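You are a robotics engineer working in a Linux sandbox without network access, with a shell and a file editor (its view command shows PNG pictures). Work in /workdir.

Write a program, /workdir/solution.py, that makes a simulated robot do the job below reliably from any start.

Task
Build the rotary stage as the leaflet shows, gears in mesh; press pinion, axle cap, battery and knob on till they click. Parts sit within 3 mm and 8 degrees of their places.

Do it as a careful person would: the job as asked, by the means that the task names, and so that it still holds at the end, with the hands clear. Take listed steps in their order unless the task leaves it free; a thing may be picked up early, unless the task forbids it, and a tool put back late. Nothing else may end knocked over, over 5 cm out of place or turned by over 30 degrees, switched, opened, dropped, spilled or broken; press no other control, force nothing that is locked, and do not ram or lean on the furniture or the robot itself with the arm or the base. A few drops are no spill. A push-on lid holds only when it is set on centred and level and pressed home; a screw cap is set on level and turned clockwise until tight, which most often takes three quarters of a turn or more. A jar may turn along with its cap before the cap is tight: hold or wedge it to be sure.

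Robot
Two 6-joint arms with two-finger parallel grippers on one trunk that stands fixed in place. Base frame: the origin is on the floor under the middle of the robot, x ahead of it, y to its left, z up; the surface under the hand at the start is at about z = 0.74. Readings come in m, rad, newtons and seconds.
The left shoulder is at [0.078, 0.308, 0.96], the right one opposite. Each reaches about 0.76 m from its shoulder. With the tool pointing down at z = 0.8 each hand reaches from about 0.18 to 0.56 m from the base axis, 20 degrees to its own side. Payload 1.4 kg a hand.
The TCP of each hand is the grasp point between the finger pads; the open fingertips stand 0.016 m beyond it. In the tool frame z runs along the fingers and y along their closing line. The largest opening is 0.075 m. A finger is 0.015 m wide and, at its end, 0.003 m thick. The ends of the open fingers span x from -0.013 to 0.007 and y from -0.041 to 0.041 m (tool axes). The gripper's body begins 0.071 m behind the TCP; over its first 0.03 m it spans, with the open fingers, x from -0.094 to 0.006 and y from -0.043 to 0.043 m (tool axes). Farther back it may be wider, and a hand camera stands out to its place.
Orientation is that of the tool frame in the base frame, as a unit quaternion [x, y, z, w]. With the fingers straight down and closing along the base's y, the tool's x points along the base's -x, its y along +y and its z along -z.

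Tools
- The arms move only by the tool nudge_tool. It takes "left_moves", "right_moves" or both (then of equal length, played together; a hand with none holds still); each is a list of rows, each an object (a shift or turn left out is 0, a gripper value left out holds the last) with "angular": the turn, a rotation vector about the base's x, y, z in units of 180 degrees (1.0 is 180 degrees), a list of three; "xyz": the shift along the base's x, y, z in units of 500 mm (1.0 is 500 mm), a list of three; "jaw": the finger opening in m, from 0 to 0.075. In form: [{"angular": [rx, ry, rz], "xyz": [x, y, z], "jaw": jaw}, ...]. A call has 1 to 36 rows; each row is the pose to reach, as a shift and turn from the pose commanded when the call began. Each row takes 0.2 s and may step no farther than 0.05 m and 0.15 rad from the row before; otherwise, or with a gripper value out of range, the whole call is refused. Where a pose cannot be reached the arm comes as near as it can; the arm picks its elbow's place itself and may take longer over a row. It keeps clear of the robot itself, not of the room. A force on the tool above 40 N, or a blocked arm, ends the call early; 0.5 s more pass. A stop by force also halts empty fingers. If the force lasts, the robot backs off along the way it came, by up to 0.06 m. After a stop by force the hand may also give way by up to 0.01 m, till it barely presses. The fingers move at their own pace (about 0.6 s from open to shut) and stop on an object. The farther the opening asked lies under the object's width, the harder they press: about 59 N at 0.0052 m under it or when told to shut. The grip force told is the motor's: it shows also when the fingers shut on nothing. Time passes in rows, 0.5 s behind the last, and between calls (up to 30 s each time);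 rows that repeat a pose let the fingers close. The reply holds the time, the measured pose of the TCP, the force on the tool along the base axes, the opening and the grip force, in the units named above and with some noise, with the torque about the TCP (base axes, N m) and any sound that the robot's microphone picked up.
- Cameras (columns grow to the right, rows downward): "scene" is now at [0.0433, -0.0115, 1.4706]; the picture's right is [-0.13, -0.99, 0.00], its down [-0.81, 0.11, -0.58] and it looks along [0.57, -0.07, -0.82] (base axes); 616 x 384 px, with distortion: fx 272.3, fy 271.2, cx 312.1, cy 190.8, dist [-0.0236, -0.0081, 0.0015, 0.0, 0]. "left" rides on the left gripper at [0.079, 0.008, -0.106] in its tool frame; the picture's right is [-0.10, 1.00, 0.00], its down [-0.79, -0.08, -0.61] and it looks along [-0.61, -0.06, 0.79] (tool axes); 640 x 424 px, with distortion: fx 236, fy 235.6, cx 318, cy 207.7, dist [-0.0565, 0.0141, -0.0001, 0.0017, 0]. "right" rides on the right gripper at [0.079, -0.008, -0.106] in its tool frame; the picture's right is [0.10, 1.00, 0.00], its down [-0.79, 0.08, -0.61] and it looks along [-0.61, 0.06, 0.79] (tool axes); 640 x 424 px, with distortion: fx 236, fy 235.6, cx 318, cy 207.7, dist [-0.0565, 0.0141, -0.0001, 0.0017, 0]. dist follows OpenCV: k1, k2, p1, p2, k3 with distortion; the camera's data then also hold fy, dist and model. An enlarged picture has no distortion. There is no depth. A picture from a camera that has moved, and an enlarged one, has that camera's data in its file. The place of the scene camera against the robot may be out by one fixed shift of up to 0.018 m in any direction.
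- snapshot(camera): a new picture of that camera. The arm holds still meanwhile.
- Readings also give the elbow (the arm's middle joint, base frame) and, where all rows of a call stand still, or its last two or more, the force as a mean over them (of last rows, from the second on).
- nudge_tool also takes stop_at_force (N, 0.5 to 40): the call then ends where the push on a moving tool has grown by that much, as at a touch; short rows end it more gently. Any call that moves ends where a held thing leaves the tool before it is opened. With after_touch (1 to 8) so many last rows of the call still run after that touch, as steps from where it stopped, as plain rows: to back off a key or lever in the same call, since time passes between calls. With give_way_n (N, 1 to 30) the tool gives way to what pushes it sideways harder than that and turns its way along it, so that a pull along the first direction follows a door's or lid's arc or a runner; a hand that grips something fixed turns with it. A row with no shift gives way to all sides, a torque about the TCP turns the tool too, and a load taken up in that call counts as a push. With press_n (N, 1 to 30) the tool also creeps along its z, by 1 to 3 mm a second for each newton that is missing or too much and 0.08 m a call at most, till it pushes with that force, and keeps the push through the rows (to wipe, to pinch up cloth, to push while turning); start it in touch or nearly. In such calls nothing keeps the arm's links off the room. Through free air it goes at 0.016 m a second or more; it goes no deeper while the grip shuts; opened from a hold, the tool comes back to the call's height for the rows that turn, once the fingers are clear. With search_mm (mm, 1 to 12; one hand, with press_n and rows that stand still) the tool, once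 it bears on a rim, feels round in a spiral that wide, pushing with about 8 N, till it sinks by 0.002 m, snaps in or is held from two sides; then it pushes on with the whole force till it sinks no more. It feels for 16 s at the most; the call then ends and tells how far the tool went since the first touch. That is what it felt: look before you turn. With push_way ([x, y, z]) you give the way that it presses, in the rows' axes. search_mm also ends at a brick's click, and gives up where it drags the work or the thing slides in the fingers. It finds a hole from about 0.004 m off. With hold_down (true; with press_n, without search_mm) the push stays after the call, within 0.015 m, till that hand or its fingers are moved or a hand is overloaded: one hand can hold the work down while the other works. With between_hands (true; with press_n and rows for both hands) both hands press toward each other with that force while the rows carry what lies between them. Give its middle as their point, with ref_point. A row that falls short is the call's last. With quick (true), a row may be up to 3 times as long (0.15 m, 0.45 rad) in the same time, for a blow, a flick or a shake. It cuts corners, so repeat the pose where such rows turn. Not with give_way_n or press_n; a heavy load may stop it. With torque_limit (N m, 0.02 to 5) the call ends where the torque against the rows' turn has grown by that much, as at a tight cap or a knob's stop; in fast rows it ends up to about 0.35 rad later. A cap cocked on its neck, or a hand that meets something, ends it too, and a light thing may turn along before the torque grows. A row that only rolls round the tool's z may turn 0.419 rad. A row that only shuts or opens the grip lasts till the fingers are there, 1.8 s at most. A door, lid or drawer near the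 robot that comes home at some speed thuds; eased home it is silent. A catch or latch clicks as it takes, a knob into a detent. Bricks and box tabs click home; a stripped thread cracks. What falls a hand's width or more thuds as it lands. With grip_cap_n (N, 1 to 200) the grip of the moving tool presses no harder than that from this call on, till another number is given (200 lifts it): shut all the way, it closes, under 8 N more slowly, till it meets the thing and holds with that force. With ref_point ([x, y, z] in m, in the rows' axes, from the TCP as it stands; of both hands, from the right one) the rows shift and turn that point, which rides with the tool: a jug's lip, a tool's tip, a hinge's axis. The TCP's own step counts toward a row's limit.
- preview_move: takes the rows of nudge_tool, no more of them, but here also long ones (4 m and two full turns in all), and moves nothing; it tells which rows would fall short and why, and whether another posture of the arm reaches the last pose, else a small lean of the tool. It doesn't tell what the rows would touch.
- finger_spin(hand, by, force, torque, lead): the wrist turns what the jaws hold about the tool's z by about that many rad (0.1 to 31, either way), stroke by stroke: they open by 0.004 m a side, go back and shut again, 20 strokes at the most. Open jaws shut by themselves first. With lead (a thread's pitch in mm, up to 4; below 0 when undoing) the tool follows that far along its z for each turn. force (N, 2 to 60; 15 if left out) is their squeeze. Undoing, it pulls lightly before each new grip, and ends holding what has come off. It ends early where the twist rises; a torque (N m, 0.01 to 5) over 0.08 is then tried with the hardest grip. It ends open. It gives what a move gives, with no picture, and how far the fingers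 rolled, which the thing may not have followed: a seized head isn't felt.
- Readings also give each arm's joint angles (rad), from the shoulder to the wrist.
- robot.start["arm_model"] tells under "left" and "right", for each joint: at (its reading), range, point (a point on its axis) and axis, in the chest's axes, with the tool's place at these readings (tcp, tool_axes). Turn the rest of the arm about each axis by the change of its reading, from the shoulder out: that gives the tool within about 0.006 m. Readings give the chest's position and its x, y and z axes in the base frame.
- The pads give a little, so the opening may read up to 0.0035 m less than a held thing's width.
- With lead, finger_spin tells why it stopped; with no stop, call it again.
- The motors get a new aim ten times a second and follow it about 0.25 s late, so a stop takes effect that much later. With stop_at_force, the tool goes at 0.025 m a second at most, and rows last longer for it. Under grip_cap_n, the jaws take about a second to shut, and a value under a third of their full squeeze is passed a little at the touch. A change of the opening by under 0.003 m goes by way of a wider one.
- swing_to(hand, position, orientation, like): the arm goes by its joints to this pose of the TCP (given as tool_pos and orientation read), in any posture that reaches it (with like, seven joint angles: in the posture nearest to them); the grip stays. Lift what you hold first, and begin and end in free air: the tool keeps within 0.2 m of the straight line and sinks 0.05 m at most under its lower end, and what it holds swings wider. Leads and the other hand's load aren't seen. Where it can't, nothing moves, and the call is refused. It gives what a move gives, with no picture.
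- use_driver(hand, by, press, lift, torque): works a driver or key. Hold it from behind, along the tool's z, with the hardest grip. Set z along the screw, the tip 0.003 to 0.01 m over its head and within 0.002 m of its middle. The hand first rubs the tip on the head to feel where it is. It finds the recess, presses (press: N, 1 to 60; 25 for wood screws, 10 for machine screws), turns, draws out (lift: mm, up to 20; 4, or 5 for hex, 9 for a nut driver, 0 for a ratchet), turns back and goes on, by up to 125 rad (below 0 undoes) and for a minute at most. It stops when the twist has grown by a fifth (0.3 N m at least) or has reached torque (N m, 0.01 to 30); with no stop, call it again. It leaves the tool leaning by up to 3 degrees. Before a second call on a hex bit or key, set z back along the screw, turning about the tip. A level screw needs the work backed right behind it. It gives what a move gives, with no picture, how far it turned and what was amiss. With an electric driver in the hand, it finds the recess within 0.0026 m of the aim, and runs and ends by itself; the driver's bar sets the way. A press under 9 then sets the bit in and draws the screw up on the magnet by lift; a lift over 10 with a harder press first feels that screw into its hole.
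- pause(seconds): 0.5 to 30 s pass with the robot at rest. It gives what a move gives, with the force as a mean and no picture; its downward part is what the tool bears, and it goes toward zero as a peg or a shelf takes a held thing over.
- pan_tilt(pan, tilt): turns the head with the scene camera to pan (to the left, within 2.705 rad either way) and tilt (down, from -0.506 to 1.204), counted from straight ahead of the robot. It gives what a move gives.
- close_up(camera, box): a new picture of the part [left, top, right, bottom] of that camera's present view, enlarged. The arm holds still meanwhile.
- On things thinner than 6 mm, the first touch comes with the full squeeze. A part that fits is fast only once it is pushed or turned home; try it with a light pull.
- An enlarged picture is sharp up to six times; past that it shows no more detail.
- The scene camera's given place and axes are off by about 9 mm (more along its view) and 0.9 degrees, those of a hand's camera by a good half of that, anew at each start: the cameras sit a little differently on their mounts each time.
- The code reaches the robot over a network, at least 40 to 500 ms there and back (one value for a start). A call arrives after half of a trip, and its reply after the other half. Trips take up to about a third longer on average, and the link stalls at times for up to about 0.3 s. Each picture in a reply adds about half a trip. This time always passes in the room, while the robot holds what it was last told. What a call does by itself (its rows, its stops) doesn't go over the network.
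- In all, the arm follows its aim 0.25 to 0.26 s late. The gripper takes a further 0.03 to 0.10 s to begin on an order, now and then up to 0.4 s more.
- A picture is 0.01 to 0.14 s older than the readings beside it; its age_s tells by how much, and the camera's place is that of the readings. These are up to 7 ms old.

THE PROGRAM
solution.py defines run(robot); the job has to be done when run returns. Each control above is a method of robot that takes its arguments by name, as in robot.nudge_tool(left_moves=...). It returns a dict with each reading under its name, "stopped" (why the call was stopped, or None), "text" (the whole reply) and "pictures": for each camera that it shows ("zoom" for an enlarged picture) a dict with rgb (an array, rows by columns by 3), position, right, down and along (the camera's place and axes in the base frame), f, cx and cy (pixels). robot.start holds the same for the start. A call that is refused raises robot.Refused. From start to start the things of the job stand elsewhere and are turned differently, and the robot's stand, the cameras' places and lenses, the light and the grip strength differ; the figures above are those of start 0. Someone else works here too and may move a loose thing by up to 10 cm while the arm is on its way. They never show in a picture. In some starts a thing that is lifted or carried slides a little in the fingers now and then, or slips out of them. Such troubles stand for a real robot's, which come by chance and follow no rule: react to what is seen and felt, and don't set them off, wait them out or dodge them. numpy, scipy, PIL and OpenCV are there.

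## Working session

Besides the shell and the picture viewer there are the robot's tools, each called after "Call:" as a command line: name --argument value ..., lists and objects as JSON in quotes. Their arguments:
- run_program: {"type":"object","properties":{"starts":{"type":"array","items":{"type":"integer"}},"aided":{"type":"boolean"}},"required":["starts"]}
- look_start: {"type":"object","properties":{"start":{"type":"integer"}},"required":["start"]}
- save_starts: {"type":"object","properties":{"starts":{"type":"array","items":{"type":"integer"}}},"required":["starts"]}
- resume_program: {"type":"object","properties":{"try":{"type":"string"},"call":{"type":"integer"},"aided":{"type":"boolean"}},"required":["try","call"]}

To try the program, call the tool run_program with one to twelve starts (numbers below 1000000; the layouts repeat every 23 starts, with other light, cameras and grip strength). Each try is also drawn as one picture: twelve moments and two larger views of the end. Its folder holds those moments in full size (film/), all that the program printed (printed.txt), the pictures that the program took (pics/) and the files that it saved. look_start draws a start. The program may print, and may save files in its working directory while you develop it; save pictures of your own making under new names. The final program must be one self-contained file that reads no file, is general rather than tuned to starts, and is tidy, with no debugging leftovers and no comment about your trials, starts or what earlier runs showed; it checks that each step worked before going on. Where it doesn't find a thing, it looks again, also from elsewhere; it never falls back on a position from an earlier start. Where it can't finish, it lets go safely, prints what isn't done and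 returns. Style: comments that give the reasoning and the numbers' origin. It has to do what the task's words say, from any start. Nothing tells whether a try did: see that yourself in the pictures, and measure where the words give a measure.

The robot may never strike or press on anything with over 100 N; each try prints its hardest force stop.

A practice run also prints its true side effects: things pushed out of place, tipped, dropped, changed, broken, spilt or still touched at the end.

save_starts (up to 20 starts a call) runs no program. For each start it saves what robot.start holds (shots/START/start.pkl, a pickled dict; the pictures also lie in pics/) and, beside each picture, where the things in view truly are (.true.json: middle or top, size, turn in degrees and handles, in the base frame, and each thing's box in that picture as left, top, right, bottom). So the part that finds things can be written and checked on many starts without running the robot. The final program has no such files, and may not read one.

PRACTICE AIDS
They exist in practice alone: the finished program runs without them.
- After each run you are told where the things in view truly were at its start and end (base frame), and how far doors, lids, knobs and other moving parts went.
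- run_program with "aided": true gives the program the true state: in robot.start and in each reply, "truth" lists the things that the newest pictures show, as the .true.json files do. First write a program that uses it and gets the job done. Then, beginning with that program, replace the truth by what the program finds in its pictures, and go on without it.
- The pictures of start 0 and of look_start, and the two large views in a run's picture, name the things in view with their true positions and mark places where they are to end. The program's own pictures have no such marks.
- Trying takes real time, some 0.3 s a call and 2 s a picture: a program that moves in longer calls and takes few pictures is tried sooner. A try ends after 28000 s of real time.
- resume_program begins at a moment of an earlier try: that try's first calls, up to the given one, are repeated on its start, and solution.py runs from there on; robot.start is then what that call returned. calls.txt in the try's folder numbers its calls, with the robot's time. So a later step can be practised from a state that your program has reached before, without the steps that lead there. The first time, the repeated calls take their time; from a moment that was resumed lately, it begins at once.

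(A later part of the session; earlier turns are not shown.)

```bash
cd /workdir; cat src/c_vision.py
```

```text
# ---------------------------------------------------------------- fitting shapes to pictures

class View:
    """An enlarged picture, which is a plain pinhole picture."""

    def __init__(self, picture):
        self.rgb = picture["rgb"].astype(np.float32)
        self.size = np.array(self.rgb.shape[1::-1])
        self.f, self.centre = picture["f"], np.array([picture["cx"], picture["cy"]])
        self.camera = camera_pose(picture)
        self.blind, self.height_doubt = [], 2.5  # what rides with the camera; how sure its height is (mm)

    def pixels(self, points):
        return self.centre + self.f * points[..., :2] / np.maximum(points[..., 2:], 1.0)

    def rays(self, pixels):
        flat = (np.asarray(pixels, float) - self.centre) / self.f
        return np.concatenate([flat, np.ones(flat.shape[:-1] + (1,))], -1)

    def at_height(self, point, height):
        """The point at that height which is in line with the camera and the point given."""
        ray = unit(point - self.camera[:3, 3])
        return self.camera[:3, 3] + ray * (height - self.camera[2, 3]) / min(ray[2], -0.05)

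    def likeliest(self, point, guess, spreads):
        """Of the points in line with the camera and the one given, that nearest to a guess with these spreads."""
        ray = (point - self.camera[:3, 3]) / spreads
        return self.camera[:3, 3] + ray * spreads * (ray @ ((guess - self.camera[:3, 3]) / spreads)) / (ray @ ray)

    def holds(self, pixels, border):
        return np.all((pixels >= border) & (pixels <= self.size - 1 - border), -1)

    def colours(self, pixels, blur=0.0):
        image = cv2.GaussianBlur(self.rgb, (0, 0), blur) if blur > 0.4 else self.rgb
        pixels = pixels.astype(np.float32)
        return cv2.remap(image, pixels[..., 0], pixels[..., 1], cv2.INTER_LINEAR, borderMode=cv2.BORDER_REPLICATE)


def camera_pose(picture):
    left, _, right = np.linalg.svd(np.array([picture["right"], picture["down"], picture["along"]]).T)
    return pose(1000 * np.array(picture["position"]), left @ right)


def hidden(points, others):
    """Which points (camera frame) lie behind one of the others, given as (solids, pose) pairs."""
    result = np.zeros(len(points), bool)
    for solids, frame in others:
        back = inverse(frame)
        local = carry(back, points)
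        for solid in solids:
            result |= solid.hides(local, back[:3, 3])
    return result


class Edges:
    """The points of a body's edges that a view should show, with their normals in the picture."""

    def __init__(self, view, solids, frame, others=(), step=2.0, border=4):
        rows = np.vstack([solid.edges(inverse(frame)[:3, 3], step) for solid in solids])
        points = carry(frame, rows[:, :3])
        pixels = view.pixels(points)
        along = view.pixels(points + 0.1 * rows[:, 3:6] @ frame[:3, :3].T) - pixels
        out = view.pixels(points + 0.1 * rows[:, 6:9] @ frame[:3, :3].T) - pixels
        normals = unit(along[:, ::-1] * (1, -1))
        normals *= np.where(np.einsum("ij,ij->i", normals, out) < 0, -1, 1)[:, None]
        # An edge seen nearly end on has no clear direction in the picture.
        keep = (points[:, 2] > 20) & view.holds(pixels, border)
        keep &= np.linalg.norm(along, axis=1) * points[:, 2] / view.f > 0.025
        keep[keep] = ~hidden(points[keep], [(solids, frame), *others])
        self.view, self.keep, self.points, self.depths = view, keep, rows[keep, :3], points[keep, 2]
        self.pixels, self.normals, self.mix = pixels[keep], normals[keep], rows[keep, 9].astype(int)

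    def falls(self, pixels, blur):
        """How much each edge's mix falls across it at these pixels (edges x places x 2)."""
        across = self.normals[:, None] * max(1.0, blur)
        change = self.view.colours(pixels - across, blur) - self.view.colours(pixels + across, blur)
        fall = np.einsum("ijk,ik->ij", change, MIX_WEIGHTS[self.mix])
        return np.where((self.mix == MIX_NAMES.index(EITHER))[:, None], np.abs(fall), fall)

    def seek(self, reach):
        """Finds the best edge within reach (pixels) of each point: its offset, and its worth from 0 to 1."""
        stride = max(0.5, reach / 10)
        offsets = np.arange(-math.ceil(reach / stride) - 1, math.ceil(reach / stride) + 2) * stride
        fall = self.falls(self.pixels[:, None] + offsets[:, None] * self.normals[:, None], max(0.8, stride))
        mid = fall[:, 1:-1]
        peaks = (mid >= fall[:, :-2]) & (mid > fall[:, 2:]) & (mid > FAINTEST)
        merit = peaks * np.sqrt(np.clip(mid, 0, 60)) * np.exp(-0.5 * (offsets[1:-1] / (0.6 * reach)) ** 2)
        row, best = np.arange(len(fall)), merit.argmax(1) + 1
        before, top, after = fall[row, best - 1], fall[row, best], fall[row, best + 1]
        offset = offsets[best] + stride * np.clip(0.5 * (after - before) / np.maximum(2 * top - before - after, 1e-3), -1, 1)
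        return offset, (merit.max(1) > 0) * np.clip(top / CLEAR, 0, 1)


FAINTEST, CLEAR = 2.5, 14.0  # grey levels across an edge: just above the grain, and beyond doubt


def doubt(shift, turn, axes=np.eye(3)):
    """The weights of a prior pose from its spreads (mm, degrees), each one number or three along axes."""
    weights = np.zeros((6, 6))
    weights[:3, :3] = axes @ np.diag(np.ones(3) / np.square(turn)) @ axes.T
    weights[3:, 3:] = axes @ np.diag(np.ones(3) / np.square(shift)) @ axes.T
    return weights


class Fit:
    """The pose in the camera's frame at which a body's edges lie on those of one or more views.

    The prior pose counts with the weights given, for turns about pivot. Each round seeks edges within
    a smaller reach (mm across the line of sight). Afterward, share tells how much of the outline
    was found where it should be, found how many mm of edge that is, and spread how sure the pose is.
    """

    def __init__(self, views, solids, prior, weights, pivot, reaches, others=(), begin=None, step=1.5):
        self.frame = prior if begin is None else begin
        self.share, self.found, self.spread = 0.0, 0.0, np.linalg.inv(weights)
        for reach in reaches:
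            marks = [self.gather(view, solids, others, step * max(1.0, reach / 2), reach) for view in views]
            marks = np.vstack(marks)
            if len(marks) < 6:
                self.share = self.found = 0.0
                return
            for narrow in (1.0, 0.7, 0.5, 0.35, 0.35):
                miss = self.improve(marks, prior, weights, pivot, narrow)
            good = (marks[:, 6] > 0.25) & (np.abs(miss) < np.maximum(0.3 * marks[:, 8], 2 * marks[:, 7]))
            self.share, self.found = good.mean(), good.sum() * step * max(1.0, reach / 2)
            self.marks, self.good = marks, good

    def gather(self, view, solids, others, step, reach):
        """Rows of (point, normal, place of the edge found, worth, noise, reach), as tangents of angles."""
        edges = Edges(view, solids, self.frame, others, step)
        if not len(edges.points):
            return np.zeros((0, 9))
        pixels = max(2.0, reach * view.f / np.median(edges.depths))
        offset, worth = edges.seek(pixels)
        place = np.einsum("ij,ij->i", edges.normals, edges.pixels - view.centre) + offset
        # Neighbouring points share their errors, so noise is per 4 mm of edge: 0.3 pixels and 0.06 mm.
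        noise = np.hypot(np.hypot(0.3, 0.04 * pixels) / view.f, 0.06 / edges.depths)
        return np.c_[edges.points, edges.normals, place / view.f, worth, noise * max(1.0, 4 / step) ** 0.5,
                     np.full(len(place), pixels / view.f)]

    def improve(self, marks, prior, weights, pivot, narrow):
        """One Gauss-Newton step, with Tukey's weights against edges of other things."""
        points, normals = carry(self.frame, marks[:, :3]), marks[:, 3:5]
        centre = carry(self.frame @ inverse(prior), pivot)
        place = np.einsum("ij,ij->i", normals, points[:, :2] / points[:, 2:])
        miss = marks[:, 5] - place
        slope = np.c_[normals, -place] / points[:, 2:]
        jacobian = np.c_[np.radians(np.cross(points - centre, slope)), slope]
        limit = np.maximum(1.5 * narrow * marks[:, 8], 2 * marks[:, 7])
        weight = marks[:, 6] * np.clip(1 - (miss / limit) ** 2, 0, 1) ** 2 / marks[:, 7] ** 2
        off = np.r_[spin_of(self.frame[:3, :3] @ prior[:3, :3].T), centre - pivot]
        self.spread = np.linalg.inv(jacobian.T @ (weight[:, None] * jacobian) + weights)
        change = self.spread @ (jacobian.T @ (weight * miss) - weights @ off)
        self.frame = pose(change[3:]) @ turned(self.frame, change[:3], centre)
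        return miss


def sweep(view, solids, frames, reach, others=(), step=3.0, keep=1):
    """Slides trial poses over the picture by up to reach (mm). Gives the best as (pose slid, trial pose)."""
    results = []
    for frame in frames:
        edges = Edges(view, solids, frame, others, step)
        if len(edges.points) < 6:
            continue
        depth = np.median(edges.depths)
        stride = max(1.0, reach * view.f / depth / 12)
        grid = np.arange(-12, 13) * stride
        shifts = np.stack(np.meshgrid(grid, grid), -1).reshape(-1, 2)
        score = np.tanh(edges.falls(edges.pixels[:, None] + shifts, 0.7 * stride) / (1.5 * CLEAR)).mean(0)
        best = score.argmax()
        middle = edges.pixels.mean(0)
        ray, moved = view.rays(middle), view.rays(middle + shifts[best])
        results.append((score[best], pose(depth * (moved - ray)) @ frame, frame))
    return [result[1:] for result in sorted(results, key=lambda result: -result[0])[:keep]]
```

```bash
cd /workdir; cat src/d_arm.py
```

```text
# ---------------------------------------------------------------- the arms

# From the robot's arm model: each joint's offset from the one before with the arm straight up, its
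# axis and its range. Angles count from that upright posture.
UPPER_ARM, FOREARM, WRIST, WRIST_TO_TCP = 264.0, 252.24, 74.0, np.array([44, 0, 166.3])
OFFSETS = [(0, 0, 0), (20, 0, 0), (0, 0, UPPER_ARM), (0, 0, FOREARM), (0, 0, WRIST), (0, 0, 0)]
AXES = np.array([(0, 0, 1), (0, 1, 0), (0, 1, 0), (0, 1, 0), (-1, 0, 0), (0, 0, -1)], float)
LOWEST, HIGHEST = np.array([-120, -88, 0, -74, -88, -118]), np.array([120, 118, 161, 101.8, 88, 118])
LEAST_BEND = 16  # of the elbow; that is 5 mm short of full stretch, near which the arm swings about
SHOULDERS = {"left": (60, 300, 960), "right": (60, -300, 960)}
BENCH = 740.0  # the table's height in the robot's frame, as the robot is told it
DECK = [Solid(oblong(346, 1000), 800, 858)]  # what the arms stand on, and the gap that they keep to it
DOWN = np.diag([-1.0, 1.0, -1.0])
TIP, SHUT_TIP = np.array([0, 0, 15.8]), FINGER[0].mean(0) * (1, 0, 1)


def tool_turn(yaw, tilt, roll=0.0):
    """Fingers down and facing yaw, then swung forward by tilt, then rolled about their own line."""
    return spin((0, 0, yaw)) @ spin((0, -tilt, 0)) @ DOWN @ spin((0, 0, roll))


def joint_frames(angles):
    """The frames of the six joints and of the tool, from the shoulder."""
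    frames = [np.eye(4)]
    for offset, axis, angle in zip(OFFSETS, AXES, angles):
        frames.append(frames[-1] @ pose(offset, spin(axis * angle)))
    return frames[1:] + [frames[-1] @ pose(WRIST_TO_TCP)]


def joint_angles(tools):
    """The inverse of joint_frames for any number of tool poses. Out of reach, the elbow comes out as 0."""
    turn = tools[..., :3, :3] @ DOWN
    wrist = tools[..., :3, 3] - tools[..., :3, :3] @ WRIST_TO_TCP
    swing = np.arctan2(wrist[..., 1], wrist[..., 0])
    cos, sin = np.cos(swing)[..., None], np.sin(swing)[..., None]
    ahead, aside = cos * turn[..., 0, :] + sin * turn[..., 1, :], cos * turn[..., 1, :] - sin * turn[..., 0, :]
    pitch = np.arctan2(ahead[..., 2], turn[..., 2, 2])
    out = np.hypot(wrist[..., 0], wrist[..., 1]) - OFFSETS[1][0] + WRIST * np.sin(pitch)
    up = wrist[..., 2] + WRIST * np.cos(pitch)
    elbow = np.arccos(np.clip((out ** 2 + up ** 2 - UPPER_ARM ** 2 - FOREARM ** 2) / (2 * UPPER_ARM * FOREARM), -1, 1))
    lift = np.arctan2(out, up) - np.arctan2(FOREARM * np.sin(elbow), UPPER_ARM + FOREARM * np.cos(elbow))
    return np.degrees(np.stack([swing, lift, elbow, pitch + np.pi - lift - elbow,
                                -np.arcsin(np.clip(aside[..., 2], -1, 1)), np.arctan2(aside[..., 0], aside[..., 1])], -1))


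def gravity_levers(angles):
    """How far out the hand hangs from the shoulder, elbow and wrist, in units of 100 mm."""
    frames = joint_frames(angles)
    weight = carry(frames[-1], (-40, 0, -120))
    return np.array([0, *[(weight - frame[:3, 3]) @ toward(angles[0]) for frame in frames[1:4]], 0, 0]) / 100


class Trouble(Exception):
    """A step did not go as it should; the caller decides how to go on."""


class Link:
    """The robot, with its newest readings and what its microphone has picked up."""

    def __init__(self, robot):
        self.robot, self.reply, self.clicked = robot, robot.start, False

    def call(self, name, **arguments):
        try:
            reply = getattr(self.robot, name)(**arguments)
        except self.robot.Refused as refusal:
            raise Trouble(f"the robot refused {name}: {refusal}") from None
        # A catch snaps as it takes and pops as it lets go; what is heard last holds.
        for sound in re.findall("snap|click|pop", str(reply.get("heard"))):
            self.clicked = sound != "pop"
        return reply

    def act(self, name, **arguments):
        """A call that gives new readings. Tells why it was stopped, if it was."""
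        self.reply = self.call(name, **arguments)
        return self.reply["stopped"]

    def enlarge(self, camera, centre, half_width):
        """A picture of the camera's view around a pixel; the box is kept within the view."""
        size = np.array(self.robot.start["pictures"][camera]["rgb"].shape[1::-1])
        half = np.clip(half_width, size[0] / 12, size[0] / 2) * size / size[0]
        centre = np.clip(centre, half, size - half)
        box = [int(value) for value in (*(centre - half), *(centre + half))]
        return View(self.call("close_up", camera=camera, box=box)["pictures"]["zoom"])

    def picture(self, camera, frame, points, margin):
        """A picture that holds the points and margin (mm) around them, from a camera at frame."""
        lens, local = self.robot.start["pictures"][camera], carry(inverse(frame), points)
        depths = np.maximum(local[:, 2:], 30)
        pixels, border = lens["f"] * local[:, :2] / depths + (lens["cx"], lens["cy"]), lens["f"] * margin / depths
        low, high = (pixels - border).min(0), (pixels + border).max(0)
        return self.enlarge(camera, (low + high) / 2, np.max((high - low) * (0.5, 0.78)))


class Hand:
    """One arm, steered by where its tool truly is in the base's frame rather than by its readings.

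    The difference is learnt from pictures of the base with a Kalman filter. Its state holds where the
    shoulder stands, each joint's offset and sag, the turn of the camera on its mount, and a local rest
    (backlash and all else) that fades as the hand moves on.
    """

    STAND, OFFSET, SAG, MOUNT, LOCAL = slice(0, 3), slice(3, 9), slice(9, 15), slice(15, 18), slice(18, 24)
    SPREADS = np.array([12, 12, 8] + [2, 3, 3, 3, 3, 3.5] + [0.4] * 6 + [0.5] * 3 + [0.2] * 3 + [1.3] * 3)

    def __init__(self, link, side):
        self.link, self.side, self.shoulder = link, side, pose(UP * (TABLE - BENCH)) @ pose(SHOULDERS[side])
        self.given_mount = inverse(self.reading) @ camera_pose(link.robot.start["pictures"][side])
        self.mount, self.state, self.spread = self.given_mount, np.zeros(24), np.diag(self.SPREADS ** 2)
        self.part, self.held, self.width = None, None, 0  # what the fingers hold, its pose in them, its width
        self.placed = False  # till the base is found, the robot's own axes stand in for its frame

    def stand(self, robot_frame):
        """Takes the robot's pose in the base's frame, which is only roughly known, and learns anew."""
        self.shoulder, self.placed = robot_frame @ pose(SHOULDERS[self.side]), True
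        self.state, self.spread = np.zeros(24), np.diag(self.SPREADS ** 2)

    def told(self, name):
        return np.array(self.link.reply[f"{self.side}_{name}"])

    @property
    def reading(self):
        return pose(1000 * self.told("tool_pos"), Rotation.from_quat(self.told("orientation")).as_matrix())

    @property
    def opening(self):
        return 1000 * float(self.told("grip_width"))

    @property
    def push(self):
        """How hard the tool presses down (N). Upright forces show little of the joints' friction."""
        return float(self.told("ft_force")[2])

    @property
    def tool(self):
        return self.true_pose(self.reading, self.state)

    def true_pose(self, reading, state):
        angles = joint_angles(pose(np.negative(SHOULDERS[self.side])) @ reading)
        angles = angles + state[self.OFFSET] + state[self.SAG] * gravity_levers(angles)
        tool = pose(state[self.STAND]) @ self.shoulder @ joint_frames(angles)[-1]
        local = state[self.LOCAL]
        return pose(local[3:]) @ turned(tool, local[:3], tool[:3, 3])

    def eye(self, state=None):
        """The camera's pose in the tool's frame."""
        return turned(self.mount, (self.state if state is None else state)[self.MOUNT], TIP)

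    def angles_for(self, tools):
        """Near enough the joint readings at which the tool takes these poses."""
        angles = joint_angles(inverse(pose(self.state[self.STAND]) @ self.shoulder) @ tools)
        usual_levers = np.array([0, 4.8, 2.6, 0.3, 0, 0])
        return angles - (self.state[self.OFFSET] + self.state[self.SAG] * usual_levers) * (angles[..., 2:3] > 0)

    def reading_for(self, tool):
        reading = pose(SHOULDERS[self.side]) @ joint_frames(self.angles_for(tool))[-1]
        for _ in range(3):
            reading = reading @ inverse(self.true_pose(reading, self.state)) @ tool
        return reading

    # Moves. They count from the pose that is read rather than from the one last commanded: the
    # friction offset between the two then cancels as long as the joints keep their direction.

    def send(self, readings, jaw=None, **options):
        """Plays one row for each pose, in calls of 20 rows so that no turn nears half a circle."""
        start = before = self.reading
        for first in range(0, len(readings), 20):
            batch = readings[first:first + 20]
            rows = [{"xyz": ((row[:3, 3] - start[:3, 3]) / 500).tolist(),
                     "angular": (spin_of(row[:3, :3] @ start[:3, :3].T) / 180).tolist(),
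                     **({} if jaw is None else {"jaw": float(np.clip(jaw, 0, 75)) / 1000})} for row in batch]
            stopped, start = self.link.act("nudge_tool", **{f"{self.side}_moves": rows}, **options), batch[-1]
            if stopped:
                break
        # The local error keeps for about 100 mm; any move may cross the backlash.
        gone = np.linalg.norm(self.reading[:3, 3] - before[:3, 3]) + 3 * np.linalg.norm(spin_of(inverse(before) @ self.reading))
        kept = np.r_[np.ones(18), np.full(6, math.exp(-gone / 100))]
        self.state, self.spread = kept * self.state, np.outer(kept, kept) * self.spread
        self.spread += np.diag(self.SPREADS ** 2 * np.r_[np.zeros(18), np.maximum(1 - kept[18:] ** 2, 0.3)])
        return stopped

    def rows_through(self, readings, stride):
        """Cuts straight lines through the poses into rows of 8 degrees and, for TCP and wrist, stride (mm) at most.

        The last row is held while the arm catches up and stops swinging: 0.2 s, and 0.8 s at full speed.
        """
        rows, last, points = [], self.reading, [np.zeros(3), -WRIST_TO_TCP - WRIST * UP]
        for goal in readings:
            shift, turn = goal[:3, 3] - last[:3, 3], spin_of(goal[:3, :3] @ last[:3, :3].T)
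            far = np.linalg.norm(carry(goal, points) - carry(last, points), axis=1).max()
            count = math.ceil(max(far / stride, np.linalg.norm(turn) / 8, 1e-6))
            rows += [pose(last[:3, 3] + shift * k / count, spin(turn * k / count) @ last[:3, :3])
                     for k in range(1, count + 1)]
            last = goal
        return rows + rows[-1:] * (1 + stride // 15)

    def move(self, *tools, stride=20, jaw=None, **options):
        """Goes straight through the poses. Tells why it was stopped, if it was."""
        if self.angles_for(tools[-1])[2] < LEAST_BEND - 4:
            raise Trouble(f"the {self.side} arm doesn't reach that far")
        return self.send(self.rows_through([self.reading_for(tool) for tool in tools], stride), jaw, **options)

    def shift(self, by, **options):
        return self.move(self.within_reach(pose(by) @ self.tool), **options)

    def set_jaw(self, opening):
        self.send([self.reading] * 2, opening)

    def touch_down(self):
        """Sinks in short steps, by 35 mm at the most, till the tool bears on something."""
        for _ in range(14):
            if self.push > 4 or self.shift(-2.5 * UP):
                break

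    def ease(self):
        """Takes the push off, so that the arm doesn't spring when it lets go."""
        for _ in range(5):
            if self.push < 4:
                break
            self.shift(UP * self.push * 0.6)

    def travel(self, goal, height, jaw=None):
        """Rises to height (of the TCP), swings over the goal and comes down on it.

        The swing blends joint angles and corrects the place to an arc about the shoulder, so it
        neither leaves the arm's reach nor takes the wrist round through its stop. It comes no
        nearer to the leaflet than its ends do.
        """
        start = self.tool
        ends = [self.within_reach(pose(UP * max(0, height - end[2, 3])) @ end) for end in (start, goal)]
        angles = [self.angles_for(end) for end in ends]
        heights = [self.reading_for(end)[2, 3] for end in ends]
        over = []
        for share in np.linspace(0, 1, 2 + int(np.abs(angles[1] - angles[0]).max() / 7))[1:-1]:
            reading = pose(SHOULDERS[self.side]) @ joint_frames(angles[0] + share * (angles[1] - angles[0]))[-1]
            reading[2, 3] = max(reading[2, 3], min(heights))
            beyond = self.true_pose(reading, self.state)[1, 3] - max(start[1, 3], goal[1, 3], 140)
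            over.append(pose(-self.shoulder[1, :3] * max(0, beyond) * self.placed) @ reading)
        path = [self.reading_for(ends[0]), *over, self.reading_for(ends[1]), self.reading_for(goal)]
        if self.send(self.rows_through(path, 30 if self.part else 45), jaw):
            raise Trouble(f"the {self.side} arm was stopped on its way: {self.link.reply['stopped']}")

    def within_reach(self, tool, bend=LEAST_BEND):
        """The pose, drawn in toward the shoulder as far as it takes to keep the elbow bent."""
        inward = unit((self.shoulder[:3, 3] - tool[:3, 3]) * (1, 1, 0))
        for _ in range(150):
            if self.angles_for(tool)[2] > bend:
                break
            tool = pose(2 * inward) @ tool
        return tool

    # Pictures

    def look(self, points, margin):
        """A picture of the points. Its camera pose is the true one, and it notes the reading."""
        view = self.link.picture(self.side, self.tool @ self.eye(), np.atleast_2d(points), margin)
        view.reading = view.camera @ inverse(self.given_mount)
        view.camera, view.blind = self.true_pose(view.reading, self.state) @ self.eye(), self.in_the_way()
        return view

    def in_the_way(self, margin=1.5, load=True):
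        """The fingers and their load, as things that hide others from the hand's camera."""
        frame = inverse(self.eye())
        things = [(fingers(self.opening, margin=margin), frame)]
        return things + ([(self.part.kind.solids, frame @ self.held)] if self.part and load else [])

    def find_fingers(self):
        """Finds where the camera truly sits. The gap between the open fingers gives its distance."""
        view, prior, solids = self.look(carry(self.tool, TIP), 62), inverse(self.given_mount), fingers(self.opening, DARK)
        trials = [pose(prior[:3, 3] * more) @ prior for more in np.arange(-0.1, 0.11, 0.025)]
        fit = max((Fit([view], solids, prior, doubt(6, 0.1), carry(prior, TIP), (3, 2, 1, 0.7, 0.5), begin=begin, step=0.5)
                   for begin, _ in sweep(view, solids, trials, 12, step=1.0, keep=2)), key=lambda fit: fit.share)
        if fit.share < 0.45:
            raise Trouble(f"the {self.side} camera doesn't show its fingers clearly")
        self.mount = inverse(fit.frame)

    def check_grip(self):
        """The opening reads up to 3.5 mm under a held part's width; empty fingers shut further."""
        if not self.width - 5 < self.opening < self.width + 3:
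            raise Trouble(f"the {self.part.kind.name} is not in the fingers as it should be")

    def see_load(self):
        """Measures how the part sits in the fingers. If it isn't as gripped, it may have slid down or swung.

        What lies behind it can hide or mimic its edges, so in doubt a picture from higher up is taken too.
        """
        kind, tool, pads, views = self.part.kind, inverse(self.eye()), 8 * UP, []

        def fit_from(held, views, slide, swing):
            # The pads leave it free only in their own plane; teeth also roll between them.
            axes = views[-1].camera[:3, :3].T @ spin(UP * heading(self.tool[:3, 1]))
            weights = doubt((0.6, slide, slide), (swing, 0.4, 2 if 0 < kind.period < 180 else 0.4), axes)
            return Fit(views, kind.solids, tool @ held, weights, carry(tool, pads), (3, 2, 1.2, 0.8), others, step=0.7)

        for rise in (0, 25):
            if rise:
                self.shift(rise * UP)
            self.check_grip()
            views.append(self.look(carry(self.tool @ self.held, kind.middle) - 6 * UP, kind.size + 16))
            others = self.in_the_way(1.0, load=False)
            fit = fit_from(self.held, views[-1:], 2, 1.5)
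            if fit.share > 0.7:
                break
        else:
            trials = [tool @ turned(pose(-self.tool[2, :3] * drop) @ self.held, (0, angle, 0), pads)
                      for drop in range(0, 25, 4) for angle in range(-24, 25, 8)]
            slid = [fit_from(self.eye() @ begin, views, 4, 5)
                    for view in views for begin, _ in sweep(view, kind.solids, trials, 5, others, 1.0, keep=3)]
            fit = fit_from(self.held, views, 2, 1.5)
            fit = max([fit, *(other for other in slid if other.share > fit.share + 0.15)], key=lambda fit: fit.share)
        held = self.eye() @ fit.frame
        note("  load", f"{fit.share:.2f}", "slid", held[:3, 3] - self.held[:3, 3], "turn", spin_of(held[:3, :3] @ self.held[:3, :3].T), "views", len(views))  #DBG
        if fit.share < 0.5:
            raise Trouble(f"the {self.side} camera doesn't show the {kind.name} in the fingers")
        self.held = held

    def find_base(self, view, things, pivot, learn=True):
        """Sets a view's camera right by what the things leave in sight of the base. Tells whether it could.

        An arm that presses on something bends by 0.25 mm a newton, and nothing is learnt from that.
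        """
        def seen(state):
            return inverse(self.true_pose(view.reading, state) @ self.eye(state))

        def apart(frame, other):
            return np.r_[spin_of(frame[:3, :3] @ other[:3, :3].T), carry(frame, pivot) - carry(other, pivot)]

        def slopes(state):
            return np.array([apart(seen(state + 0.01 * step), seen(state)) for step in np.eye(24)]).T / 0.01

        prior, slope = seen(self.state), slopes(self.state)
        expected = slope @ self.spread @ slope.T + (0 if learn else np.diag([0.5] * 3 + [3] * 3) ** 2)
        others = view.blind + [(solids, prior @ frame) for solids, frame in things]

        def fit_from(begin, reaches):
            return Fit([view], BASE, prior, np.linalg.inv(expected), carry(prior, pivot), reaches, others, begin)

        fit = fit_from(prior, (5, 3, 1.5, 0.8))
        if fit.share < 0.75:
            # Most errors only shift the picture. For the rest, poses all over the range expected are tried.
            draws = np.random.default_rng(0).multivariate_normal(np.zeros(6), 1.5 * expected, 40)
            trials = [prior, *(pose(draw[3:]) @ turned(prior, draw[:3], carry(prior, pivot)) for draw in draws)]
            fits = [fit_from(begin, (10, 6, 4, 3, 1.5, 0.8)) for begin, _ in sweep(view, BASE, trials, 35, others, keep=5)]
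            fit = max([fit, *(other for other in fits if other.share > max(0.6, fit.share))], key=lambda fit: fit.share)
        note("  base", f"{fit.share:.2f}", fit.found, apart(fit.frame, prior)) if fit.share < 0.75 else 0  #DBG
        if fit.share < 0.5 or fit.found < 80:
            return False
        if learn:
            state = self.state
            for _ in range(3):
                slope = slopes(state)
                expected = slope @ self.spread @ slope.T
                gain = self.spread @ slope.T @ np.linalg.inv(expected)
                state = self.state + gain @ (apart(fit.frame, seen(state)) + slope @ (state - self.state))
            self.state, self.spread = state, self.spread - gain @ (expected - fit.spread) @ gain.T
        view.camera = inverse(fit.frame)
        return True
```

```bash
cd /workdir; cat src/e_plan.py
```

```text
# ---------------------------------------------------------------- choosing hand and grip

# The stretch of table that belongs to this job, in the base's frame: the table ends before it, the
# leaflet stands behind it, and other work lies to both sides.
NEAR, FAR = np.array([-560, -235]), np.array([560, 275])

TILTS = (-20, -10, 0, 10, 20, 27, 33, 38, 42, 46, 50, 53, 56)
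PICK_ROOM, RELEASE_ROOM = 14, 6  # how much wider than the part the fingers stand (mm)

# A cost of 1 stands for a posture that is a little awkward. A new grip or a drag is worth a few of those.
DETOUR, DRAG, IMPOSSIBLE = 2.0, 3.5, 1e3


def gripper_points(opening):
    """Points on the outside of fingers, body and camera in the tool's frame, some 5 mm apart below."""
    rings = np.vstack([np.linspace(FINGER[0], FINGER[1], 7), np.linspace(FINGER[1], FINGER[2], 7)[1:]])
    skin = np.vstack([np.linspace(rings[:, k], rings[:, k + 1], count, endpoint=False).reshape(-1, 3)
                      for k, count in enumerate((2, 5, 2))] + [rings[:, 3]]) + (0, opening / 2, 0)
    body = [(x, y, z) for y in np.linspace(-50, 50, 9) for x, z in
            [(8, -104), (8, -83), *[(x, -62) for x in np.linspace(-94, 8, 8)]]]
    case = np.array([(62, -119), (96, -93), (110, -111), (76, -137)])  # 42 x 42 x 23 mm, behind the lens
    camera = [(x, y, z) for y in (-21, -7, 7, 21) for k in range(3) for x, z in np.linspace(case[k], case[k + 1], 4)]
    stalk = np.linspace((8, 0, -102), (62, 0, -102), 6)
    return np.vstack([skin, skin * (1, -1, 1), body, camera, stalk])


class Relief:
    """The heights of the things on a 1 mm grid, grown sideways by each of the margins."""

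    MARGINS, CORNER, SIZE = (1, 2, 4, 6, 9), np.array([-750, -550]), np.array([1500, 950])

    def __init__(self, things):
        # The leaflet's easel leans back from a line 250 mm behind the middle of the base.
        x, y = np.meshgrid(*(start + np.arange(count) for start, count in zip(self.CORNER, self.SIZE)))
        heights = np.maximum(TABLE, np.where(np.abs(x) < 250, 1.5 * (y - 250), TABLE)).astype(np.float32)
        blocks = []
        for solids, frame in things:
            for solid in solids:
                corners = carry(frame, solid.corners)
                outline = corners[:solid.count] if lean(frame) < 3 else corners[ConvexHull(corners[:, :2]).vertices]
                blocks.append((corners[:, 2].max(), np.round(outline[:, :2] - self.CORNER).astype(np.int32)))
        for top, outline in sorted(blocks, key=lambda block: block[0]):
            cv2.fillPoly(heights, [outline], float(top))
        self.grown = [cv2.dilate(heights, cv2.getStructuringElement(cv2.MORPH_ELLIPSE, (2 * margin + 1,) * 2)).ravel()
                      for margin in self.MARGINS]

    def cells(self, points):
        cells = np.clip(np.round(points[..., :2] - self.CORNER).astype(int), 0, self.SIZE - 1)
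        return cells[..., 1] * self.SIZE[0] + cells[..., 0]

    def bare(self, outline):
        """Whether the table is bare within an outline and for 4 mm around it."""
        rim = np.linspace(outline, np.roll(outline, 1, 0), 8).reshape(-1, outline.shape[1])
        points = np.linspace(rim.mean(0), rim, 4)
        return self.grown[2][self.cells(points)].max() <= TABLE and points[..., 1].min() > NEAR[1] + 25

    def clearance(self, tools, opening):
        """The least gap (mm) at each tool pose. Fingertips may come right down on what is below them."""
        local = gripper_points(opening)
        points = (local @ tools[:, :3, :3].transpose(0, 2, 1) + tools[:, None, :3, 3]).astype(np.float32)
        cells, ease = self.cells(points), np.where(local[:, 2] > -5, 30, 1)
        gaps = [np.minimum(margin, (points[..., 2] - grown[cells] + 0.5) * ease)
                for margin, grown in zip(self.MARGINS, self.grown)]
        return np.max(gaps, 0).min(1)


def upright_grip(tilt, low, past):
    """The tool's pose in a part's frame with the lowest corner of the fingertips at height low.

    The part's axis runs through the middle of upright pads, and ever nearer to that corner the more
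    they lean, so that the pads bear on it as far down as they can. On flat sides the whole
    overlap bears, so there leaning pads had better reach on past the axis.
    """
    turn = tool_turn(0, tilt)
    ahead = past * max(0, tilt) / max(TILTS) - math.copysign(5 - abs(tilt) / 12, tilt)
    return pose((ahead, 0, low) - turn @ FINGER[0, 0 if tilt >= 0 else 3], turn)


class Move:
    """One hand taking a part to a goal, with grip as the tool's pose in the part's frame.

    A drag has no width, and for its goal a list of shifts to pass through.
    """

    def __init__(self, cost, hand, grip, width, goal, to_seat=False):
        self.cost, self.hand, self.grip, self.width, self.goal, self.to_seat = cost, hand, grip, width, goal, to_seat


class Stop:
    """A pose for a part, with the cost of each grip there and the cost of the way on to the seat."""

    def __init__(self, frame, costs, onward):
        self.frame, self.costs, self.onward = frame, costs, onward
        self.least = costs.min(2)  # a grip's twins are all one to the part


class Planner:
    """Finds the easiest way to its seat for one part, with either hand, among the things given."""

    def __init__(self, hands, part, things, failed):
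        self.hands, self.kind, self.frame, self.failed = hands, part.kind, part.frame, failed
        self.relief, self.toppled, kind = Relief(things), lean(part.frame) > 45, part.kind
        grips = [(pose(turn=spin(turn)) @ upright_grip(tilt, *hold), width, 0.1 * rank)
                 for turn, width in kind.grips if turn != ON_SIDE for tilt in TILTS for rank, hold in enumerate(kind.holds)]
        self.for_seat = len(grips)
        if self.toppled:
            # The hand can lean from -40 to 53 degrees over the table, which just turns a part by a quarter.
            grips += [(pose(kind.middle, spin(turn) @ tool_turn(0, tilt + quarter)) @ pose((1.5, 0, 2 - TIP[2])), width, 0.3)
                      for turn, width in kind.grips for tilt in (0, 20, 38, 50, 53) for quarter in range(0, 360, 90)]
        self.twins = np.array([upright(0, 0, 0, yaw) for yaw in range(0, 360, kind.period or 10)])
        grips, self.widths, self.dislike = (np.array(column) for column in zip(*grips))
        self.grips = self.twins @ grips[:, None]

    def effort(self, hand, tools, openings):
        """How awkward each tool pose is, from the arm's posture and the room around the hand."""
        # Nearly upright fingers bear best on a part and give the camera its best view.
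        down = -tools[..., 2, 2]
        cost = np.where(down < 0.5, IMPOSSIBLE, (np.degrees(np.arccos(np.clip(down, -1, 1))) / 55) ** 2)
        for rise, least_bend in ((0, LEAST_BEND + 5), (35, LEAST_BEND - 3)):
            # A nearly straight elbow has little reach to spare, and turns small errors into large ones.
            angles = hand.angles_for(raised(tools, rise))
            bend, slack = angles[..., 2], np.delete(np.minimum(angles - LOWEST, HIGHEST - angles), 2, -1).min(-1)
            cost += np.where((bend < least_bend) | (bend > 150) | (slack < 3), IMPOSSIBLE,
                             (np.maximum(0, 45 - bend) / 17) ** 3 / 2 + (np.maximum(0, 14 - slack) / 8) ** 2 / 2)
        for opening in np.unique(openings):
            chosen = (cost < IMPOSSIBLE) & (openings == opening)
            if chosen.any():
                gap = self.relief.clearance(tools[chosen], opening)
                cost[chosen] += np.where(gap < 1, IMPOSSIBLE, ((9 - gap) / 4) ** 2)
        for tool in (tool for other, tool in self.failed if other is hand):
            # Where a hand has failed, it had better come in turned by 25 degrees or more.
            near = np.linalg.norm(tools[..., :2, 3] - tool[:2, 3], axis=-1) < 45
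            cost += 2 * near * np.exp(-np.square(tools[..., :3, :3] - tool[:3, :3]).sum((-1, -2)) / 0.25)
        return cost

    def stop(self, frame, room=PICK_ROOM, onward=IMPOSSIBLE):
        tools = frame @ self.grips
        extra = self.dislike[:, None] + (tools[..., 2, 1] / 0.2) ** 2  # the pads should close on the level
        return Stop(frame, np.array([self.effort(hand, tools, self.widths[:, None] + room) + extra for hand in self.hands]), onward)

    def best(self, start, stops):
        """The move from start to one of the stops that costs least with all that follows it."""
        total = np.array([start.least + stop.least + stop.onward for stop in stops])
        index, side, grip = np.unravel_index(total.argmin(), total.shape)
        first, second = start.costs[side, grip].argmin(), stops[index].costs[side, grip].argmin()
        goal = stops[index].frame @ self.twins[second] @ inverse(self.twins[first])
        return Move(total.min(), self.hands[side], self.grips[grip, first], self.widths[grip], goal, index == 0)

    def halts(self):
        """Poses on bare table near the base in which the part can be gripped anew."""
        shoulders, kind, spots = np.array([hand.shoulder[:2, 3] for hand in self.hands]), self.kind, []
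        for spot in sorted(itertools.product(range(-225, 226, 15), range(-180, 166, 15)),
                           key=lambda spot: np.linalg.norm(shoulders - spot, axis=1).max()):
            if all(math.dist(spot, other) > 55 for other in spots) and self.relief.bare(circle(kind.size + 19, spot, 12)):
                spots.append(spot)
        rests = kind.rests if self.toppled else kind.rests[:1]
        return [upright(*spot, TABLE, yaw) @ rest for spot in spots[:6 if self.toppled else 16] for rest in rests
                for yaw in (kind.yaws(rest, 30) if kind.period == 180 or 45 < lean(rest) < 135 else [0])]

    def best_drag(self, hand, stops, leash, move):
        """The move given, or a better one in which shut fingertips draw the part over bare table.

        Rolled on its side, the hand reaches 35 mm farther. Paths grow in steps of 15 mm toward the
        shoulder or across, and stay within leash of where they began.
        """
        outward = heading((self.frame - hand.shoulder)[:3, 3])
        # The fingers widen from the tip, so in a window it is their middle 7 mm up that has to be centred.
        tip = SHUT_TIP - (2.2, 0, 7) * np.array(self.kind.hook == THROUGH)
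        turns = [tool_turn(outward + yaw, tilt, roll) for yaw in (0, 25, -25) for tilt in (30, 38, 45, 52, 58)
                 for roll in (0, 90, -90, 105, -105)]
        points = carry(self.frame, self.kind.catches)
        tools = np.array([pose(point - turn @ tip, turn) for point in points for turn in turns])
        # From behind a part, a finger only draws it across the side that it touches.
        behind = self.kind.hook == BEHIND
        pulls = np.repeat(unit((self.frame[:3, 3] - points) * (1, 1, 0)), len(turns), 0)
        outline, shut = carry(self.frame, self.kind.corners[:self.kind.solids[0].count]), np.zeros(1)
        paths, seen = [([np.zeros(3)], self.effort(hand, tools, shut))], set()
        for path, costs in paths:
            spent = DRAG + costs.min() + np.linalg.norm(np.diff(path, axis=0), axis=1).sum() / 80
            if spent > move.cost:
                continue
            total = spent + self.best(self.stop(pose(path[-1]) @ self.frame), stops).cost
            if total < move.cost and len(path) > 1:
                move = Move(total, hand, inverse(self.frame) @ tools[costs.argmin()], 0, path[1:])
            for step in np.array([(1, 0, 0), (1, 1, 0), (1, -1, 0), (0, 1, 0), (0, -1, 0)]) @ spin(-UP * outward) * -15:
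                shift = path[-1] + step
                if tuple(shift.round(1)) in seen or np.linalg.norm(shift) > leash or not self.relief.bare(outline + shift):
                    continue
                onward = np.maximum(costs + IMPOSSIBLE * behind * (pulls @ unit(step) < 0.6), self.effort(hand, pose(shift) @ tools, shut))
                if onward.min() < IMPOSSIBLE:
                    seen.add(tuple(shift.round(1)))
                    paths.append((path + [shift], onward))
        return move

    def first_move(self, seat, leash):
        """The move to the seat or, where that is awkward, one after which the rest is easier."""
        start, stops = self.stop(self.frame), [self.stop(seat, RELEASE_ROOM, 0)]
        stops[0].least[:, self.for_seat:] = IMPOSSIBLE
        move, placing = self.best(start, stops), stops[0].least.min()
        if move.cost > start.least.min() + placing + DETOUR or move.cost > placing + DRAG:
            stops += [self.stop(halt) for halt in self.halts()]
            for _ in range(3 if self.toppled else 1):
                for stop in stops[1:]:
                    stop.onward = self.best(stop, stops).cost + DETOUR
            move = self.best(start, stops)
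        if move.cost > placing + DRAG and self.kind.catches and lean(self.frame) < 3:
            for hand in self.hands:
                move = self.best_drag(hand, stops, leash, move)
        return move
```

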